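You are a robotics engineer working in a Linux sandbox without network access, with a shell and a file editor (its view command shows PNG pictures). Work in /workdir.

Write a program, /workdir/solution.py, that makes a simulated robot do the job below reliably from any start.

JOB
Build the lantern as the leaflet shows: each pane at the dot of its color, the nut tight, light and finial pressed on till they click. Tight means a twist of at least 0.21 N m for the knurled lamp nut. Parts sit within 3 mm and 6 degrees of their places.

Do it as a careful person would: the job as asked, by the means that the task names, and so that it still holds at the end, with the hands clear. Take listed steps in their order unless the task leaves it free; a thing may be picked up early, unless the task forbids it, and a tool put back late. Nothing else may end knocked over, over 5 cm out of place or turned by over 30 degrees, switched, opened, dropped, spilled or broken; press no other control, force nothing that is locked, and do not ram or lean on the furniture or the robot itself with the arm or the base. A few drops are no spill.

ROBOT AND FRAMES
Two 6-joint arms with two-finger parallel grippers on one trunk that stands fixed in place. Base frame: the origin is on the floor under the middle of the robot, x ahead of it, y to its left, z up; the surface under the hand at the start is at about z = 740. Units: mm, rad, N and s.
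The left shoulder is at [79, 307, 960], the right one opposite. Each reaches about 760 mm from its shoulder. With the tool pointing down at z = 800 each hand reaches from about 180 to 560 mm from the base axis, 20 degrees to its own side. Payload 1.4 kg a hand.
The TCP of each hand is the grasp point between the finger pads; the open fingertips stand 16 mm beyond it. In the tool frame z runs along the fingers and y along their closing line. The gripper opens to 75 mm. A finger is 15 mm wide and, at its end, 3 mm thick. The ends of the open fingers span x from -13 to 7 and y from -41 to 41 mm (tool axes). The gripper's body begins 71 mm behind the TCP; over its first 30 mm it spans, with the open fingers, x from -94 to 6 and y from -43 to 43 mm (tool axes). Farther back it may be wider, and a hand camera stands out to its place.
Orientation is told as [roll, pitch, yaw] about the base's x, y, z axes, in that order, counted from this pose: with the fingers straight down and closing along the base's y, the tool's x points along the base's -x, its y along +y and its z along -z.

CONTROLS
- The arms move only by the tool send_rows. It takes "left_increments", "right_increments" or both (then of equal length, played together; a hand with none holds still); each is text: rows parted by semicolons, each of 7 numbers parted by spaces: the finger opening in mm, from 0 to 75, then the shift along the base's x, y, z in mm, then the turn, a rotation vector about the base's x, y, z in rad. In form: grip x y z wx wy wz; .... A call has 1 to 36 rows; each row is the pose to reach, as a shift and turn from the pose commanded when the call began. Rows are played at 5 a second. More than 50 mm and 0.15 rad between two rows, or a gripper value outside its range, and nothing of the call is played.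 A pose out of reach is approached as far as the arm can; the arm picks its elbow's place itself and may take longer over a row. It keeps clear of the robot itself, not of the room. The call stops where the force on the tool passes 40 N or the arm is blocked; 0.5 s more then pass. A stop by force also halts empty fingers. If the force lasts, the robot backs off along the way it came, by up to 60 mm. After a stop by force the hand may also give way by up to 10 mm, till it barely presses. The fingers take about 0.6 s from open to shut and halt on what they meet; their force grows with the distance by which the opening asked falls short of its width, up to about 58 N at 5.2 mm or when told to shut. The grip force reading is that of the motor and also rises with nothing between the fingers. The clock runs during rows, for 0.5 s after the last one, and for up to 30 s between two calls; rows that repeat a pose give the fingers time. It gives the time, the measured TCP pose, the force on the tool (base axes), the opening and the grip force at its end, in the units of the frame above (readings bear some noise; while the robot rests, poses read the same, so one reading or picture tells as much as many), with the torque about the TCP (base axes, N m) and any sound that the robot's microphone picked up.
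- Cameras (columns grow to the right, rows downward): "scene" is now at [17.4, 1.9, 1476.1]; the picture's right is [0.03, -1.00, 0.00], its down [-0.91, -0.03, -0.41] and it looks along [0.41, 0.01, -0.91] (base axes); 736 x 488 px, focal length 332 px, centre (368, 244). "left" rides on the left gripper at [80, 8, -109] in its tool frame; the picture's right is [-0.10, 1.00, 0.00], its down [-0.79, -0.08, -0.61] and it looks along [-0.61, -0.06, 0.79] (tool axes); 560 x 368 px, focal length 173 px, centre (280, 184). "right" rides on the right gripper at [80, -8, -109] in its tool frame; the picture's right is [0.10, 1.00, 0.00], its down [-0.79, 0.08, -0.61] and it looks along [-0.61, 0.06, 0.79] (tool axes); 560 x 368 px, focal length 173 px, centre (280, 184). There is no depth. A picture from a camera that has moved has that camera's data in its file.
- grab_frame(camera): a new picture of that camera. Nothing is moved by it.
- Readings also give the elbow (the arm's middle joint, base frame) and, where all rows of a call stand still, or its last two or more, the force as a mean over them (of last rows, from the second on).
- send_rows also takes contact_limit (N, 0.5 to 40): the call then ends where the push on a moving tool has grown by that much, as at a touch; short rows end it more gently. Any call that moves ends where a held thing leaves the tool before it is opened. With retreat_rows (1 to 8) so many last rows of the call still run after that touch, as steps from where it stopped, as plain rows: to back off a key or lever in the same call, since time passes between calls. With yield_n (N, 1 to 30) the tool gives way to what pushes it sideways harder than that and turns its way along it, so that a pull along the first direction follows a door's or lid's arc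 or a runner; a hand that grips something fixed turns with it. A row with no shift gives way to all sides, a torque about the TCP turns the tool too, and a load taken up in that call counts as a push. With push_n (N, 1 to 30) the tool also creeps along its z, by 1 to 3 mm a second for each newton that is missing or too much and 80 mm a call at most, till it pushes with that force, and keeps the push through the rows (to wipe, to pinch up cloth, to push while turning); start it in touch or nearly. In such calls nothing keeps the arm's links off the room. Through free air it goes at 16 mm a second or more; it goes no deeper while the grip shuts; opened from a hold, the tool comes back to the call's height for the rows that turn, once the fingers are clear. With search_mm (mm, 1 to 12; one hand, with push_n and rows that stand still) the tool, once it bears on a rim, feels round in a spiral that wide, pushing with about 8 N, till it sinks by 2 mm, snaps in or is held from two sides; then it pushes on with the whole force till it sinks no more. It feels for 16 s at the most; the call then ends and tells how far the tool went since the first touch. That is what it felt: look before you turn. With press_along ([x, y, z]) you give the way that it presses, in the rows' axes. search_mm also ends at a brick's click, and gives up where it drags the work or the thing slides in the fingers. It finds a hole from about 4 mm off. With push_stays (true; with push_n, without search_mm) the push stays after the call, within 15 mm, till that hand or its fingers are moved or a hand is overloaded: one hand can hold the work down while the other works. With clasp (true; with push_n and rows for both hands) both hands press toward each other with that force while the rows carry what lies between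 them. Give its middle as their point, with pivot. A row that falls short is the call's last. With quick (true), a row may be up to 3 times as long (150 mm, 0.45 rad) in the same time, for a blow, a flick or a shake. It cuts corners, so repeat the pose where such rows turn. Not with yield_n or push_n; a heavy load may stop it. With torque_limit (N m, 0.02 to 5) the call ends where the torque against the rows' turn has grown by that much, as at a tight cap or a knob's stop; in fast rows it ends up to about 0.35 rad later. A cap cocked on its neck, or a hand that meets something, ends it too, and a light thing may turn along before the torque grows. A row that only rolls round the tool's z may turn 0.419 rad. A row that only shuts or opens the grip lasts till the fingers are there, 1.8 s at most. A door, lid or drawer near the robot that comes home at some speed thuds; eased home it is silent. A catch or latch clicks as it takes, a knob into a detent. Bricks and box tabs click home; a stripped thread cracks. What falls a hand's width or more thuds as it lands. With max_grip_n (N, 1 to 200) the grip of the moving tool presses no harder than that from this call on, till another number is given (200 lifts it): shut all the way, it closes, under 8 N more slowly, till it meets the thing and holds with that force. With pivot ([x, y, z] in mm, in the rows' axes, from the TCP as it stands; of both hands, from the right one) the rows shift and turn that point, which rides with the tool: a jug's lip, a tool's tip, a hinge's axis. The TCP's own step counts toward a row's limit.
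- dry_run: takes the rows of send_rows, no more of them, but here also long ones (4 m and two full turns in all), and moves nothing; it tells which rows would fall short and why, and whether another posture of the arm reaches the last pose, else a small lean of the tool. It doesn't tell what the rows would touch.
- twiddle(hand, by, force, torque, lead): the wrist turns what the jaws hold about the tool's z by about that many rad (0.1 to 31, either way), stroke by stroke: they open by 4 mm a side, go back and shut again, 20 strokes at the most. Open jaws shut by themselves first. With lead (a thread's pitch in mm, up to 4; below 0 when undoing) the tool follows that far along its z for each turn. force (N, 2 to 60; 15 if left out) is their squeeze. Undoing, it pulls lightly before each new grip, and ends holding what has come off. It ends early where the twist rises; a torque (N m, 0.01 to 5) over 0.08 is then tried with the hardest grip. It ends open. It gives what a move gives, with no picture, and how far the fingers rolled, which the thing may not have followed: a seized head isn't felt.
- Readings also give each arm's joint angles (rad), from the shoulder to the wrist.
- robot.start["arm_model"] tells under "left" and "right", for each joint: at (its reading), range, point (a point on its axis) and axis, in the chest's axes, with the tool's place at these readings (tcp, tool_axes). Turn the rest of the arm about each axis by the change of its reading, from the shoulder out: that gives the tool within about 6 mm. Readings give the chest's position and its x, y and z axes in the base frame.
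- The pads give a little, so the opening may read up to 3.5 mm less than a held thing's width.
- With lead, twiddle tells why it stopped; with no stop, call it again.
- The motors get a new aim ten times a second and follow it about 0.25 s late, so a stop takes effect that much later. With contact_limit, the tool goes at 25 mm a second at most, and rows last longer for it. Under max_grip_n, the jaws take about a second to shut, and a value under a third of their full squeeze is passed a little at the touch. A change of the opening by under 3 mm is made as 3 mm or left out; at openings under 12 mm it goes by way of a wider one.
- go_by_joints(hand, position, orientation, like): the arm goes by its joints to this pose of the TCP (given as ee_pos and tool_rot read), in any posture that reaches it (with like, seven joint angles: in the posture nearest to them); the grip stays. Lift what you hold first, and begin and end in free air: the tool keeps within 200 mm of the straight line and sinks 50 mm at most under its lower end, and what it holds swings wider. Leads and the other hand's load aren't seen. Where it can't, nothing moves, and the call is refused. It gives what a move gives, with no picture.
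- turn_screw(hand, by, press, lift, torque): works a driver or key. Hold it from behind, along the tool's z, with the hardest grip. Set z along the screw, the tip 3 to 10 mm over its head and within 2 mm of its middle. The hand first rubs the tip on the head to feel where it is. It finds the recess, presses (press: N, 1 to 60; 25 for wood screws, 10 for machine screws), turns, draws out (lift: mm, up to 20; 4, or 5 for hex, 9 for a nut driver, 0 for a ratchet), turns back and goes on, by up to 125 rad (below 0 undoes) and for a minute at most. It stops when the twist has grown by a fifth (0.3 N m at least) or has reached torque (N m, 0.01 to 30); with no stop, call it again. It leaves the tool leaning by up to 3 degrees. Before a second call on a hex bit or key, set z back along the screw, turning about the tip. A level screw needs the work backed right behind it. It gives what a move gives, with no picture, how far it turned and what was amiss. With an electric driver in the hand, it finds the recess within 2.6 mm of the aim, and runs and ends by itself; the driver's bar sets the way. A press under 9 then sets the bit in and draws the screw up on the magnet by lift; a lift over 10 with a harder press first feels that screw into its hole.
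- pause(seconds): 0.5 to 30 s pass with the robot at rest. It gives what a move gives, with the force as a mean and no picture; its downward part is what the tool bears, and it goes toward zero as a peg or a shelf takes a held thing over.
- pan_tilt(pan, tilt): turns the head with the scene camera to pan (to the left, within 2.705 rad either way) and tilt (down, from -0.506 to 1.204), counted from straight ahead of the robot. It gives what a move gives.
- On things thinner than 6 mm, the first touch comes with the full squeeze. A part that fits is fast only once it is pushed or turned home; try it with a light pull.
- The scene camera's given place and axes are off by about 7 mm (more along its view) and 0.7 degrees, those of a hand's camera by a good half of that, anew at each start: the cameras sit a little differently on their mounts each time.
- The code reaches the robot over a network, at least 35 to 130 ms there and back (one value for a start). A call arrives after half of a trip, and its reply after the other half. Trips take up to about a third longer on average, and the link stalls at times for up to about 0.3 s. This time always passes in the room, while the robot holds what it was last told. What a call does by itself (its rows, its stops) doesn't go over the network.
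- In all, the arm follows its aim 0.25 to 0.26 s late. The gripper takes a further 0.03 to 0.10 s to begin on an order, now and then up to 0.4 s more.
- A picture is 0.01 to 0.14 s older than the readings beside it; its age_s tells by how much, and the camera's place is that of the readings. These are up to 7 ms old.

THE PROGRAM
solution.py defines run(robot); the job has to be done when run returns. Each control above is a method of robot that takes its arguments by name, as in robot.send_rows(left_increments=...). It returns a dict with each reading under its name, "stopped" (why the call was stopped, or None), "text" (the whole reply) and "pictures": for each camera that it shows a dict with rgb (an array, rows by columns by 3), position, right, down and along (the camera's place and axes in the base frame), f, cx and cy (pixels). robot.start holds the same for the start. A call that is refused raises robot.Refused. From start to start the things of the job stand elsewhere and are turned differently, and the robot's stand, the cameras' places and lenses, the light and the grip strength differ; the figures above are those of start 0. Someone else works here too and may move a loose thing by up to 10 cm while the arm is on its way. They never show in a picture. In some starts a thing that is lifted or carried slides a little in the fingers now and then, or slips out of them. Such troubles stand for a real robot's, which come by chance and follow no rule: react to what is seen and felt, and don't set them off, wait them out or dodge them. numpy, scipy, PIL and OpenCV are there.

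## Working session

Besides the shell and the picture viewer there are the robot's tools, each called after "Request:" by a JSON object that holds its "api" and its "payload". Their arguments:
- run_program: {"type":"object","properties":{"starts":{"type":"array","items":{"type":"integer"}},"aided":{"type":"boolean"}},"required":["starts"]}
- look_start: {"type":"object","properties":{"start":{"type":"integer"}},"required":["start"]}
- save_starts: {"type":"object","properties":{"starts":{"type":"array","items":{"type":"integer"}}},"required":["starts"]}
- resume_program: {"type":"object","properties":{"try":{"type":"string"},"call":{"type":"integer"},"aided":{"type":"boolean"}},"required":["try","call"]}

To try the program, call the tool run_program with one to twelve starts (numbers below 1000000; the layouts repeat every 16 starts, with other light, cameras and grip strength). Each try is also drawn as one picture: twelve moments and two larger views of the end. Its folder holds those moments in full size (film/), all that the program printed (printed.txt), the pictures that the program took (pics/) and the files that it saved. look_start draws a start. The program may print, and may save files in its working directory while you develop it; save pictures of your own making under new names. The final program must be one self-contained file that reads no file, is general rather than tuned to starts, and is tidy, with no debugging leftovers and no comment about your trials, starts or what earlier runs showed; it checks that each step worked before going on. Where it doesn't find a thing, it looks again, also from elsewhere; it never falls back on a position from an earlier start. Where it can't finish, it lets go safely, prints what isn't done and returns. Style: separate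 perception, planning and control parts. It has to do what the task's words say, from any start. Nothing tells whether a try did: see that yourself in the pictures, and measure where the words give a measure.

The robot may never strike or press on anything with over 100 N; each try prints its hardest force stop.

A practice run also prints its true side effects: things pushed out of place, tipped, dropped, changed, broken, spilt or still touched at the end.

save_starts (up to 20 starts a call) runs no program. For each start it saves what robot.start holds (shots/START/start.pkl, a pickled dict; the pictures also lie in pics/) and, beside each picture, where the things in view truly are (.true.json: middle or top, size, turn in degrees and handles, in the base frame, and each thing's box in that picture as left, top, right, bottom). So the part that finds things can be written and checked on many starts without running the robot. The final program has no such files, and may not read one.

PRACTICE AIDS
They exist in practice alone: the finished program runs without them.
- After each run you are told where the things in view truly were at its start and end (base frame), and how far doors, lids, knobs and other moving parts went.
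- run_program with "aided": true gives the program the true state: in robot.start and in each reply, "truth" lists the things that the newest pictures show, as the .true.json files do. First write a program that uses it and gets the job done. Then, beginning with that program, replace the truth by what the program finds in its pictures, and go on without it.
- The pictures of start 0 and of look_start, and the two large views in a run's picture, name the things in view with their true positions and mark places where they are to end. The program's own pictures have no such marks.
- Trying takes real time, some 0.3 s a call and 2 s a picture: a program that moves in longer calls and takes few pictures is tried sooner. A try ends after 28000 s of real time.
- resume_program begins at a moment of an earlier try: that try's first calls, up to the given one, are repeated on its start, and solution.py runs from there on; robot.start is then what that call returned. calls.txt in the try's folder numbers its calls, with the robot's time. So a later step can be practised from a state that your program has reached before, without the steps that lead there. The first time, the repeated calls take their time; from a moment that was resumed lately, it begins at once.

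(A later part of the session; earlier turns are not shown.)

```bash
cd /workdir; cat dev/mock.py dev/events.py dev/mrun.py dev/mall.sh dev/smoke.py dev/x1.py; cat solution.py
```

```text
"""dev: kinematic mock of the robot with a flat-shaded renderer"""
COL={'base':(165,115,80),'roof':(170,120,85),'post rack':(140,110,65),'pane rack':(140,110,65),'light':(196,195,184),'tube':(166,168,160),'post':(150,115,55),
     'cap':(150,120,45),'nut':(140,112,48),'bead':(20,140,150),'finial':(150,120,45),'leaflet':(200,199,188),'stand':(70,70,72),'hand':(38,38,40)}
PANE=[(50,80,200),(50,150,70),(225,130,40),(140,60,190),(200,40,45),(215,190,40)]
def _hull(c): return np.unique(ConvexHull(c).equations.round(5),axis=0),c
def _disc(c,r,z,n=16,phase=0): return _hull(np.vstack([at_height(regular_polygon(r,n,phase,c),z+d) for d in(-.08,.08)]))
@functools.lru_cache(None)
def _solids(shape,kind):
    out=[(_hull(h),None) for h in shape.hulls]; dark=(60,61,58) if kind in('light','tube') else (30,22,15)
    if kind=='base':
        for k in range(6):
            a=(30+60*k)*DEG; out+=[(_disc(heading(a)*POST_RING,8.25,0,3,a+math.pi),dark),(_disc(heading(60*k*DEG)*DOT_RING,6.4,0),PANE[k])]
    if kind=='roof':
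        out+=[(_disc(c,3.8,z),dark) for c in regular_polygon(POST_RING,6) for z in(0,7.5)]+[(_disc((0,0),5.2,z),dark) for z in(0,22)]
    if kind in('light','tube','cap','nut','bead'):
        out+=[(_disc((0,0),{'tube':15.5,'bead':3.1}.get(kind,5.1),z),dark) for z in(0,shape.bounds[1][2])]
    if kind=='finial': out.append((_disc((0,0),3,0),dark))
    return out
TABLETOP=Shape().box((100,-560,700),(800,900,740)); ROD=(150,120,60)
def render(cam,f,w,h,items,rng,S=1.5):
    W,H=int(w*S),int(h*S); F=f*S; Z=np.full((H,W),1e6,np.float32); I=np.full((H,W,3),(150,150,140),np.float32)
    X=((np.arange(W)+.5-W/2)/F).astype(np.float32); Y=((np.arange(H)+.5-H/2)/F).astype(np.float32); back=inverse(cam); light=unit((0.35,0.45,0.8))
    for shape,kind,pose,col in items:
        T=back@pose
        for i,((pl,c),c2) in enumerate(_solids(shape,kind)):
            loc=apply(T,c)
            if loc[:,2].max()<5: continue
            if loc[:,2].min()>3:
                px=loc[:,:2]/loc[:,2:]*F+(W/2,H/2); lo=np.maximum(px.min(0).astype(int)-1,0); hi=np.minimum(px.max(0).astype(int)+2,(W,H))
            elif kind in('table','leaflet','stand'): lo,hi=(0,0),(W,H)
            else: continue
            if hi[0]<=lo[0] or hi[1]<=lo[1]: continue
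            n=(pl[:,:3]@T[:3,:3].T); d=pl[:,3]-n@T[:3,3]; n=n.astype(np.float32); x=X[lo[0]:hi[0]][None]; y=Y[lo[1]:hi[1]][:,None]
            if (d<=0).all(): continue
            # inverse depth
            en=np.full((y.size,x.size),1e6,np.float32); lv=np.zeros_like(en); idx=np.zeros(en.shape,np.int8)
            for k in range(len(d)):
                q=(n[k,0]*x+n[k,2])+n[k,1]*y; q*=np.float32(-1/(d[k] or 1e-6))
                if d[k]>0: m=q<en; np.minimum(en,q,out=en); idx[m]=k
                else: np.maximum(lv,q,out=lv)
            z=Z[lo[1]:hi[1],lo[0]:hi[0]]; m=(en>lv)&(en*z>1)
            nw=pl[:,:3]@pose[:3,:3].T; sh=(0.62+0.38*(nw@light)/0.8*np.where(nw@light>0,1,0.5))
            cc=ROD if kind=='base' and 0<i<3 else c2 or col
            z[m]=1/en[m]; I[lo[1]:hi[1],lo[0]:hi[0]][m]=(sh[:,None]*cc)[idx[m]]
    I=cv2.GaussianBlur(cv2.resize(I,(w,h),interpolation=cv2.INTER_AREA),(0,0),0.5)
    return (I+rng.normal(0,1.5,I.shape)).clip(0,255).astype(np.uint8)
class Mock:
    class Refused(Exception): pass
    def __init__(s,lay,seed=0,events=None,out=None):
        s.rng=rng=np.random.default_rng(lay+100*seed); st=pickle.load(open(f'/workdir/shots/{lay}/start.pkl','rb')); L=pickle.load(open('/workdir/tmp/layouts.pkl','rb'))[lay]
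        s.st=st; s.arms={}; s.clock=0; s.events=events or (lambda m,what,a:None); s.pics=0; s.calls=0; s.cpu=0; s.out=out; s.problems=[]; s.last=time.process_time()
        for n,side in SIDES.items():
            a=type('A',(),{})(); a.name=n; a.side=side; a.model=Calibration(side,st['chest position']); a.model.values=rng.normal(size=24)*Calibration.SPREAD*np.r_[[.8]*18,[.3]*6]
            a.cmd=frame(st[n+'_ee_pos'],Rotation.from_euler('xyz',st[n+'_tool_rot']).as_matrix()@TOOL_DOWN); a.read=a.cmd.copy(); a.angles=a.model.linkage.joints(a.read)[0]
            a.gap=75.; a.load=None; a.in_tool=None; a.force=0; a.torque=0; a.carried=None; a.turn=None; s.arms[n]=a
        s.W=W=World(list(s.arms.values()))
        for kind,P in L.items():
            g=as_delivered(kind); move_all(g,P); W.things+=g; W.places+=[t.place for t in g[1:]]
        for t,d in zip(W.of_kind('pane'),rng.permutation(6)): t.dot=int(d)
        s.base=W.of_kind('base')[0]; s.steps=leaflet_steps(s.base); W.places+=[p for ps in s.steps for p in ps]; s.nut=0.; s.home={id(t):t.pose.copy() for t in W.things}
        s.head=View(st['pictures']['scene']).told; s.pan,s.tilt=st['head pan, tilt']; s.head0=(s.head,s.pan,s.tilt); s.head_err=np.r_[rng.normal(size=3)*(3,3,6),rng.normal(size=3)*0.007]
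        s.heard=False; s.start=s.reply(); s.start['pictures']={c:s.picture(c) for c in('scene','left','right')}
    def say(s,*a):
        s.problems.append(' '.join(map(str,a))); note('MOCK',*a)
    def tool(s,a): return a.model.tool(a.angles)
    def picture(s,c):
        items=[(TABLETOP,'table',np.eye(4),(122,141,127))]+[(t.shape,t.kind,t.pose,PANE[t.dot] if t.kind=='pane' else COL[t.kind]) for t in s.W.things]
        items+=[(Hand.shape(a.side,round(a.gap)),'hand',s.tool(a),COL['hand']) for a in s.arms.values()]
        if c=='scene': told=s.head; true=nudged(told,s.head_err); f,w,h=s.st['pictures']['scene']['f'],736,488
        else:
            a=s.arms[c]; told=a.read@Calibration.MOUNTS[a.side]; true=s.tool(a)@a.model.mount(); f,w,h=173.,560,368
        s.pics+=1; rgb=render(true,f,w,h,items,s.rng)
        if s.out: cv2.imwrite(f'{s.out}/{s.calls:04d}_{c}.png',rgb[...,::-1])
        return dict(rgb=rgb,position=told[:3,3],right=told[:3,0],down=told[:3,1],along=told[:3,2],f=f,cx=w/2,cy=h/2)
    def enter(s):
        d=time.process_time()-s.last; s.cpu+=d; s.clock+=d+0.1; s.calls+=1; s.events(s,'call',None)
    def reply(s,stopped=None,text=''):
        r={'stopped':stopped,'text':text+('\nheard: snap' if s.heard else ''),'clock':round(s.clock,1),'chest position':s.st['chest position'],'pictures':{}}; s.heard=False
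        for n,a in s.arms.items():
            r.update({n+'_ee_pos':a.read[:3,3].round(1).tolist(),n+'_tool_rot':Rotation.from_matrix(a.read[:3,:3]@TOOL_DOWN).as_euler('xyz').round(3).tolist(),
                      n+'_wrist_force':[0,0,3+a.force],n+'_ft_torque':[0,0,a.torque],n+'_finger_gap':a.gap,n+'_grip_force':0})
        s.last=time.process_time(); return r
    def grab_frame(s,camera):
        s.enter(); p=s.picture(camera); r=s.reply(); r['pictures'][camera]=p; return r
    def pan_tilt(s,pan,tilt):
        s.enter(); H,p0,t0=s.head0; H=turned_about(H,H[:3,3],UP*-p0); H=turned_about(H,H[:3,3],np.array([0,tilt-t0,0])); s.head=turned_about(H,H[:3,3],UP*pan); s.clock+=1; return s.reply()
    def place_of(s,t,P,reach=7):
        for p in s.W.places:
            if p.kind==t.kind and s.W.is_free(p):
                o=apply(P,p.tip)-apply(p.pose,p.tip)
                if length(o[:2])<reach and lean_of(P)<0.3: return p,o
        return None,None
    def support(s,a,T,search,force):
        """shift that contact gives the tool"""
        t=a.load; P=T@a.in_tool; p,o=s.place_of(t,P,12); old=apply(t.pose,p.tip)[2]-apply(p.pose,p.tip)[2] if p else 0
        if p is None or o[2]>p.entry and old>p.entry-1:
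            a.inside=None; low=apply(P,t.shape.corners)[:,2].min(); return UP*max(0,TABLE-low)
        tol=HANDLING[t.kind].tolerance+0.7
        if getattr(a,'inside',None) is not p and length(o[:2])>(4.5 if search else tol): return UP*max(0,p.entry-o[2])
        a.inside=p; snap=HANDLING[t.kind].snap; floor=0
        if snap and not getattr(t,'snapped',False):
            if (snap*.8-o[2])*2.5>12: t.snapped=True; s.heard=True
            else: floor=snap*.8
        return np.r_[-o[:2],max(0,floor-o[2])]
    def grip(s,a,g):
        T=s.tool(a)
        if a.load or a.turn is not None:
            if g>a.gap+1:
                t,a.load,a.carried,a.turn=a.load,None,None,None
                if t: s.drop(t)
                a.gap=g
            return
        if g<a.gap:
            for t in s.W.standing():
                if t.kind in HANDLING:
                    loc=apply(inverse(T)@t.pose,t.shape.corners); pad=apply(inverse(t.pose)@T,np.array([(x,y,z) for x in(-5,0,5) for y in np.arange(-a.gap/2,a.gap/2,.5) for z in(4,9,14)]))
                    ins=t.shape.clearance(pad)<0
                    if ins.any():
                        y=apply(inverse(T)@t.pose,pad[ins])[:,1]; w=np.ptp(y)+.5
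                        if w>g:
                            a.gap=w-1; c=(y.max()+y.min())/2
                            if abs(c)>3: s.say('off-centre grip',t.kind,round(c,1))
                            if t.kind=='nut' and t.place: a.turn=yaw_of(T); return
                            if getattr(t,'snapped',0): s.say('regrip of snapped',t.kind)
                            a.inside=t.place; t.place=None; a.load=t; a.in_tool=shifted(inverse(T)@t.pose,(0,-c,0)); t.pose=T@a.in_tool; a.carried=(t.shape,a.in_tool); a.since=s.calls; return
        a.gap=g
    def drop(s,t,scatter=0):
        p,o=s.place_of(t,t.pose,3)
        if p and o[2]<p.entry+1:
            n=HANDLING[t.kind].turns; e=wrap(yaw_of(t.pose)-yaw_of(p.pose),2*math.pi/n) if n<24 else 0
            if abs(e)>5*DEG: s.say('turned',t.kind,e/DEG)
            snap=HANDLING[t.kind].snap
            t.pose=upright(p.pose[:3,3]+UP*(snap*.8 if snap and not getattr(t,'snapped',0) else 0),yaw_of(t.pose)-e); t.place=p
        else:
            low=apply(t.pose,t.shape.corners)[:,2].min()
            if low>TABLE+4: s.say('dropped',t.kind,t.pose[:3,3].round())
            if low>TABLE+4 or t.kind in('post','pane','finial') and lean_of(t.pose)<1:
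                rest=upright((0,0,0),s.rng.uniform(-3,3))@LOOKS[t.kind][1][0][0]
                for k in range(500):
                    c=np.r_[t.middle[:2]+s.rng.normal(size=2)*(scatter+k),TABLE]; t2=shifted(rest,c-apply(rest,t.shape.middle)*(1,1,0))
                    if s.W.clearance(apply(t2,t.shape.corners),[t]).min()>4: break
                t.pose=t2
            else:
                if lean_of(t.pose)<0.3: t.pose=upright(t.pose[:3,3],yaw_of(t.pose))
                t.pose=shifted(t.pose,UP*(TABLE-apply(t.pose,t.shape.corners)[:,2].min()))
    def send_rows(s,left_increments=None,right_increments=None,push_n=None,press_along=None,search_mm=None,torque_limit=None,quick=False,max_grip_n=None,contact_limit=None,yield_n=None):
        s.enter(); R={n:np.array([r.split() for r in t.split(';')],float) for n,t in(('left',left_increments),('right',right_increments)) if t}
        k=3 if quick else 1; N=len(list(R.values())[0]); stopped=None; text=''
        for r in R.values():
            d=np.diff(np.vstack([np.zeros(7),r]),axis=0)
            if len(r)!=N or N>36 or np.linalg.norm(d[:,1:4],axis=1).max()>50*k or np.linalg.norm(d[:,4:],axis=1).max()>.15*k or r[:,0].min()<0 or r[:,0].max()>75:
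                s.say('refused',np.linalg.norm(d[:,1:4],axis=1).max(),np.linalg.norm(d[:,4:],axis=1).max()); raise s.Refused('rows')
        C={n:s.arms[n].cmd.copy() for n in R}; creep=0; worst={}; noise={n:np.r_[s.rng.normal(size=3)*.3,0,0,0]*(np.abs(R[n][:,1:]).max()>1e-3) for n in R}
        for i in range(N):
            s.clock+=.2
            for n,r in R.items():
                a=s.arms[n]
                if abs(r[i,0]-a.gap)>1:
                    if i==0 and np.abs(r[0,1:]).max()<1e-3: s.clock+=.6
                    s.grip(a,r[i,0])
                if push_n and a.turn is None: creep+=3.2*(1+1.5*(i==N-1))
                a.cmd=nudged(C[n],r[i,1:]+np.r_[np.array(press_along or (0,0,0))*creep,0,0,0]); read=nudged(a.cmd,noise[n]); ang,m=a.model.linkage.joints(read)
                if m<-0.03: s.say('out of reach',n,m.round(2)); text='out of reach'; continue
                T=a.model.tool(ang); a.force=0; a.torque=0
                if a.load:
                    sh=s.support(a,T,search_mm,push_n)
                    if length(sh)>0:
                        read=shifted(read,sh); ang=a.model.linkage.joints(read)[0]; T=a.model.tool(ang); a.force=sh[2]*2.5
                        if push_n and sh[2]>0: a.cmd=read.copy(); creep-=sh[2]; a.force=push_n
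                        if a.force>40: s.say('force',a.force); stopped='force'
                    a.load.pose=T@a.in_tool
                a.read,a.angles=read,ang
                if a.turn is not None:
                    nut=s.W.of_kind('nut')[0]; d=wrap(a.turn-yaw_of(T)); a.turn=yaw_of(T); s.nut+=d; full=2*math.pi*(THREAD_START-NUT_SEAT)
                    nut.pose=shifted(nut.place.pose,-UP*min(s.nut,full)/2/math.pi); a.torque=max(0,s.nut-full)/DEG*0.004; s.tq=a.torque
                    if torque_limit and a.torque>torque_limit: stopped='torque'
                s.events(s,'row',a)
            for n in R:
                a=s.arms[n]; ig=[a.load] if a.load else [t for t in s.W.standing() if a.turn is not None and t.kind=='nut']
                rm=s.W.room(a,a.angles,a.gap,ignore=ig,others=World.NOBODY)[0]
                if a.load and not s.place_of(a.load,a.load.pose,12)[0]:
                    pts=apply(a.load.pose,a.load.shape.corners); rm=min(rm,s.W.clearance(pts).min())
                o=s.W.other(a); rm2=distances_between(arm_balls(a,a.angles,a.gap,a.carried),arm_balls(o,o.angles,o.gap,o.carried)).min()+25
                if min(rm,rm2)<worst.get(n,(0,))[0]: worst[n]=(round(min(rm,rm2),1),'arms' if rm2<rm else 'thing',i,s.tool(a)[:3,3].round())
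            if stopped: break
        for n,w in worst.items():
            if w[0]<-1: s.say('collision',n,*w)
        s.clock+=.5; return s.reply(stopped,text)
    def verdict(s):
        bad=[p.kind for ps in s.steps for p in ps if not any(t.place is p and t.dot==p.dot and (getattr(t,'snapped',0) or not HANDLING[t.kind].snap) for t in s.W.things)]
        return 'missing %s tq %.2f clock %.0f cpu %.0f calls %d pics %d problems %d %s'%(bad,getattr(s,'tq',0),s.clock,s.cpu,s.calls,s.pics,len(s.problems),s.problems[:6])
EV['n']=lambda lay,seed:None
import sys,os; sys.path.insert(0,'/workdir/dev')
os.environ['OMP_NUM_THREADS']=os.environ['OPENBLAS_NUM_THREADS']='1'
from lib import *
exec(compile(open('/workdir/dev/mock.py').read(),'/workdir/dev/mock.py','exec'))
import lib,contextlib
lib.note=note
EV={}
exec(open('/workdir/dev/events.py').read())
mode=sys.argv[1]; Job.PATIENCE=int(os.environ.get("PAT",Job.PATIENCE))
for lay in sys.argv[2:]:
    lay,seed=(list(map(int,lay.split(':')))+[0])[:2]
    d=f'/workdir/mruns/{mode}{lay:02d}_{seed}'; os.makedirs(d,exist_ok=True); os.chdir(d); t0=time.time()
    for f in glob.glob('*.png')+glob.glob('*.pkl'): os.remove(f)
    m=Mock(lay,seed,EV[mode](lay,seed),d if os.environ.get('PICS') else None); r=begin(m); r.f=open(os.devnull,'wb')
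    with open('printed.txt','w') as f, contextlib.redirect_stdout(f):
        try: run(r)
        except Exception: traceback.print_exc()
    print(lay,m.verdict(),'wall %.0f'%(time.time()-t0),[l.strip() for l in open('printed.txt') if not l.startswith('done')],flush=True)
#!/bin/bash
# mall.sh mode layouts...
cd /workdir; m=$1; shift
printf '%s\n' "$@" | timeout 575 xargs -P 2 -n 1 python dev/mrun.py $m 2>&1 | sort -n | cut -c1-${W:-500}
import sys,os,runpy; sys.path.insert(0,'/workdir/dev')
os.environ['OMP_NUM_THREADS']=os.environ['OPENBLAS_NUM_THREADS']='1'
from lib import *
exec(compile(open('/workdir/dev/mock.py').read(),'/workdir/dev/mock.py','exec'))
d='/workdir/mruns/smoke'; os.makedirs(d,exist_ok=True); os.chdir(d)
for f in glob.glob('*.pkl'): os.remove(f)
m=Mock(int(sys.argv[1]),0); runpy.run_path('/workdir/solution.py')['run'](m); print(m.verdict())
if os.path.exists('trace.txt'): os.system('grep -A12 Traceback trace.txt | head -30')
"""dev harness: logging, dumps, checkpoints"""
import io,traceback
_R=[None]
def note(*a):
    if _R[0]: _R[0].note(*[np.round(x,2) if isinstance(x,(np.ndarray,float)) else x for x in a])
def begin(robot,n=0):
    _R[0]=rec.Recorder(robot,n); return _R[0]
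def brief(arm,r=None):
    r=r or arm.link.readings; h=arm.name
    return 'F %s T %s gap %.1f/%.0f %s'%(np.round(r.get(h+'_mean force',r[h+'_wrist_force']),1),np.round(r[h+'_ft_torque'],2),arm.gap,r[h+'_grip_force'],extra(r))
def extra(r):
    return ' | '.join(l for l in r['text'].split('\n') if not l.startswith(('left_','right_','clock','chest','head','left joints','right joints')))
class _P(pickle.Pickler):
    def persistent_id(s,o):
        if isinstance(o,Link): return ('link',)
        if isinstance(o,Shape):
            for k,v in SHAPES.items():
                if v is o: return ('shape',k)
        if isinstance(o,View): return ('view',)
class _U(pickle.Unpickler):
    link=None
    def persistent_load(s,p): return s.link if p[0]=='link' else SHAPES[p[1]] if p[0]=='shape' else None
    def find_class(s,m,n): return globals()[n] if m in('lib','__main__','solution') else super().find_class(m,n)
def _dumps(o): b=io.BytesIO(); _P(b).dump(o); return b.getvalue()
def _loads(b,link=None): u=_U(io.BytesIO(b)); u.link=link; return u.load()
def dump(tag,W,arm,views,**kw):
    if _R[0] and _R[0].robot.__class__.__name__!='Mock':
        d=dict(tag=tag,n=_R[0].n,things=W.standing(),kind=arm.load and arm.load.kind,in_tool=arm.in_tool,side=arm.side,gaps=(arm.gap,W.other(arm).gap),
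               mounts=(arm.model.mount(),W.other(arm).model.mount()),poses=[v.pose for v in views],tools=[v.tool for v in views],**kw)
        with open('dumps.pkl','ab') as f: pickle.dump(_dumps(d),f)
def checkpoint(job,why=''):
    if _R[0]:
        rd={k:v for k,v in job.link.readings.items() if k!='pictures'}
        with open('cks.pkl','ab') as f: pickle.dump((_R[0].n,_dumps(job),rd,why),f)
        if _R[0].robot.__class__.__name__!='Mock': note('checkpoint')
def loads(path):
    f=open(path,'rb')
    while True:
        try: yield pickle.load(f)
        except EOFError: return
def rundir(run): return sorted(glob.glob(f'/workdir/runs/{run}') or glob.glob(f'/workdir/runs/{run}*')+glob.glob(f'/workdir/mruns/{run}*'))[0]
def restore(robot,run,n=None):
    C=list(loads(rundir(run)+'/cks.pkl')); c=[c for c in C if c[0]==n or c[3]==n][0]
    if robot is None: robot=type('R',(),dict(start=c[2]))
    job=_loads(c[1],Link(robot)); job.scout.views=[]; return job
import os, sys
os.environ['OMP_NUM_THREADS'] = os.environ['OPENBLAS_NUM_THREADS'] = '1'
sys.path.insert(0, '/workdir/dev')
from lib import *
def lower(arm, depth, v):
    t0 = arm.link.readings['clock']; bottom = arm.pose[2, 3] - depth; top = arm.pose
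    if v in 'ABE':
        f, o = {'A': (3, dict(yield_n=1)), 'B': (6, dict(yield_n=2)), 'E': (8, {})}[v]
        while (left := arm.pose[2, 3] - bottom) > 2:
            before, count = arm.pose[2, 3], int(np.clip(left / 3.4, 1, 16))
            arm.send(arm.still(count), **arm.pushing(f), **o)
            note('    ', v, count, difference(arm.pose, top), brief(arm))
            if before - arm.pose[2, 3] < 1.0: break
    else:
        rows = arm.paced(arm.line_to(shifted(arm.pose, -UP * depth))[0], 25)[:36]
        try: arm.send(rows, **(dict(yield_n=2, contact_limit=8) if v == 'C' else dict(contact_limit=10)))
        except Trouble as e: note('    ', e)
        note('    ', v, len(rows), difference(arm.pose, top), brief(arm))
    note('LOWER', v, 'want', depth, 'went', difference(arm.pose, top), 'time', arm.link.readings['clock'] - t0)
class F2(Fitter):
    def insert(self, move):
        arm, place, kind = move.arm, move.place, move.thing.kind
        self.measure(move, 6.0)
        order = list(np.roll(list('ABCDE'), self.k))
        if kind == 'tube': order = order[:2]
        if kind == 'finial': order = ['B']
        for i, v in enumerate(order):
            if i: arm.rise(place.entry + 8 - self.offset(move)[2], speed=50)
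            self.align(move, place.entry + 3.5, 3)
            lower(arm, self.offset(move)[2] - dict(light=28, tube=0, bead=1, finial=2)[kind], v)
            self.measure(move); note('AT', kind, v, self.offset(move))
        if kind in ('light', 'finial'):
            clicks, top, p = self.link.clicks, arm.pose, self.k % 3
            for f in (6, 10, 14, 18, 22, 26, 30):
                for rep in range(2 if kind == 'light' and f < 14 else 1):
                    arm.send(arm.still(6), **arm.pushing(f), **[dict(yield_n=1), dict(yield_n=3), {}][p])
                    note('PUSH', kind, p, f, self.offset(move), difference(arm.pose, top)[3:] / DEG, brief(arm))
                if self.link.clicks > clicks: break
            self.measure(move); note('AT', kind, self.offset(move))
            return True
        return False
def run(robot):
    seed = int(robot.start['left_ee_pos'][0] * 10 + robot.start['right_ee_pos'][2] * 10)
    robot = begin(robot); job = Job(robot); job.PATIENCE = 2
    job.fitter.k = seed % 15; Fitter.insert = F2.insert
    try:
        job.prepare()
        job.steps = [job.steps[k] for k in (0, 1, 7, 8)]
        job.build()
    except Exception:
        note(traceback.format_exc())
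    job.finish()
```

```bash
cd /workdir; ls runs | tail -12; grep -h "align" runs/030_start*/trace.txt | sed 's/^\[[0-9]*\] *//' | head -60 | cut -c1-90 | paste - - ; grep -h "held up" runs/030_start*/trace.txt | sed 's/^\[[0-9]*\] *//' | sed 's/[0-9.]\+/N/g' | sort | uniq -c; grep -h "PUSH finial" runs/030_start*/trace.txt | cut -c1-170
```

```text
029_start6
029_start7
029_start8
029_start9
030_start0
030_start10
030_start11
030_start12
030_start2
030_start4
030_start8
030_start9
align [-0.46 -0.27  0.41] [-0.64  0.02 -0.08]	align [ 1.03 -0.04  0.01] [-0.24 -0.61  0.05]
align [ 1.01 -0.01  0.26] [-0.11 -0.1   0.3 ]	align [ 1.25 -0.21  1.54] [-0.33  0.31  0.08]
align [0.85 1.14 0.05] [ 0.28 -0.1   0.22]	align [-0.19 -0.18 -1.28] [ 0.38 -0.12 -0.02]
align [ 1.77  0.17 -0.91] [ 0.18 -0.18  0.12]	align [-0.39 -0.27  0.37] [-0.24 -0.03 -0.12]
align [ 0.92  0.59 -0.44] [-0.03 -0.03  0.24]	align [-0.27  0.7  -0.82] [-0.27  0.25  0.07]
align [-0.51 -4.24 -0.3 ] [ 1.22 -0.27 -0.14]	align [-0.02 -1.2   0.46] [-1.73  0.51 -0.03]
align [-0.37  1.    1.47] [ 0.49  0.03 -0.06]	align [ 0.41 -0.28 -0.46] [ 0.08  0.11 -0.07]
align [-0.21 -0.05 -0.55] [ 0.27 -0.04 -0.11]	align [-0.04 -0.27 -2.06] [ 0.31  0.25 -0.01]
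align [-0.75  0.51 -0.77] [ 0.16 -0.08 -0.18]	align [ 0.09  0.6  -0.34] [0.05 0.05 0.03]
align [-0.15  1.53 -1.49] [-0.12  0.2   0.16]	align [-0.13 -0.32 -1.64] [ 0.01 -0.02 -0.05]
align [-0.    0.78  0.7 ] [-0.41  0.38  0.04]	align [ 0.55 -0.6  -0.94] [ 0.05 -0.12  0.08]
align [-0.48  1.14  0.37] [-0.45  0.04 -0.11]	align [ 0.75  0.07 -1.39] [-0.27  0.68  0.07]
align [-0.04  0.08 -1.46] [-0.07 -0.02  0.25]	align [-0.03 -0.37  1.21] [-0.35 -0.04 -0.14]
align [-0.02 -0.44 -0.97] [-0.66  0.48 -0.09]	align [-0.53 -1.58 -1.08] [ 0.23  0.29 -0.19]
align [-0.23  0.31  0.18] [ 0.11  0.03 -0.03]	align [ 0.32 -1.6   0.11] [-0.87 -0.69  0.01]
align [-0.67  0.27  0.01] [-0.05  0.24 -0.02]	align [ 0.26 -0.39 -0.13] [ 0.01 -0.31  0.02]
align [-0.48  0.41 -1.1 ] [-1.35  1.17  0.09]	align [-0.62  1.42  1.24] [-0.24  0.12 -0.12]
align [ 0.88 -0.11  1.68] [-0.43 -0.    0.09]	align [ 0.52 -1.    0.13] [-0.52  0.23 -0.45]
align [ 0.04 -0.42  0.82] [-0.79 -0.19  0.28]	align [ 0.9  -0.35  1.7 ] [-0.05  0.11 -0.47]
align [ 0.43 -0.04  0.17] [ 0.06  0.14 -0.06]	align [0.2  0.24 2.81] [-0.15 -0.36 -0.03]
align [-1.38  0.22  1.21] [-0.05  0.49  0.16]	align [0.09 0.16 1.21] [-0.42  0.29 -0.16]
align [ 1.21 -1.3   0.45] [-0.17  0.04 -0.49]	align [-0.82  0.24 -0.92] [-0.24  0.54  0.06]
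align [-0.54  0.32  0.75] [ 0.24 -0.1  -0.02]	align [-0.85  1.32  1.36] [ 0.06 -0.23  0.14]
align [ 0.16 -0.26 -1.15] [-0.05  0.07  0.11]	align [ 0.18  1.29 -1.25] [-0.73  0.46  0.17]
align [-0.21 -0.96 -1.21] [-0.11  0.05 -0.01]	align [-0.05 -0.1  -1.4 ] [-0.06  0.58 -0.  ]
align [ 0.39 -0.33 -0.18] [ 0.49  0.74 -0.02]	align [ 0.55 -0.06  0.03] [ 0.15  0.97 -0.12]
align [ 0.62 -0.52  0.18] [ 0.29  0.26 -0.14]	align [-0.52 -1.13  0.54] [0.05 0.18 0.02]
align [0.25 0.41 0.1 ] [ 0.22 -0.09 -0.21]	align [ 2.33 -0.64  1.23] [ 0.11 -0.05 -0.05]
align [-0.39 -1.7   0.43] [-0.16  0.16 -0.24]	align [-0.27  1.2  -0.06] [-0.13  0.24  0.12]
align [2.76 0.58 2.31] [ 0.47 -0.47 -0.08]	align [-0.36 -0.89  0.02] [-0.29  0.22 -0.16]
      3 TROUBLE an arm was held up: out of reach
      1 TROUBLE an arm was held up: stopped in row N (left hand): the force on the tool passed its limit at N N (the readings are from after the stop); the commanded pose is now the measured one
      2 TROUBLE an arm was held up: stopped in row N (right hand): the force on the tool passed its limit at N N (the readings are from after the stop); the commanded pose is now the measured one
     10 an arm was held up: stopped in row N (left hand): the force on the tool changed by as much as was asked; the commanded pose now lies on the row's line, as far along as the tool got
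      3 an arm was held up: stopped in row N (right hand): the force on the tool changed by as much as was asked; the commanded pose now lies on the row's line, as far along as the tool got
```

```bash
cd /workdir; PYTHONPATH=dev python - <<'EOF'
from ed import *
P4='dev/p4_parts.py'; P5='dev/p5_see.py'; P6='dev/p6_plan.py'; P7='dev/p7_control.py'; P8='dev/p8_skills.py'; P9='dev/p9_job.py'
import inspect; print(inspect.getsource(sub), inspect.getsource(between))
EOF
```

```text
def sub(f,a,b,n=1):
    f='/workdir/dev/'+f if '/' not in f else f
    s=open(f).read(); assert s.count(a)>=1,('NOT FOUND',f,a[:80]); assert n!=1 or s.count(a)==1,('MANY',f,a[:80]); open(f,'w').write(s.replace(a,b))
 def between(f,a,b,new):
    f='/workdir/dev/'+f; s=open(f).read(); i=s.index(a); j=s.index(b,i) if b else len(s); open(f,'w').write(s[:i]+new+s[j:])
```

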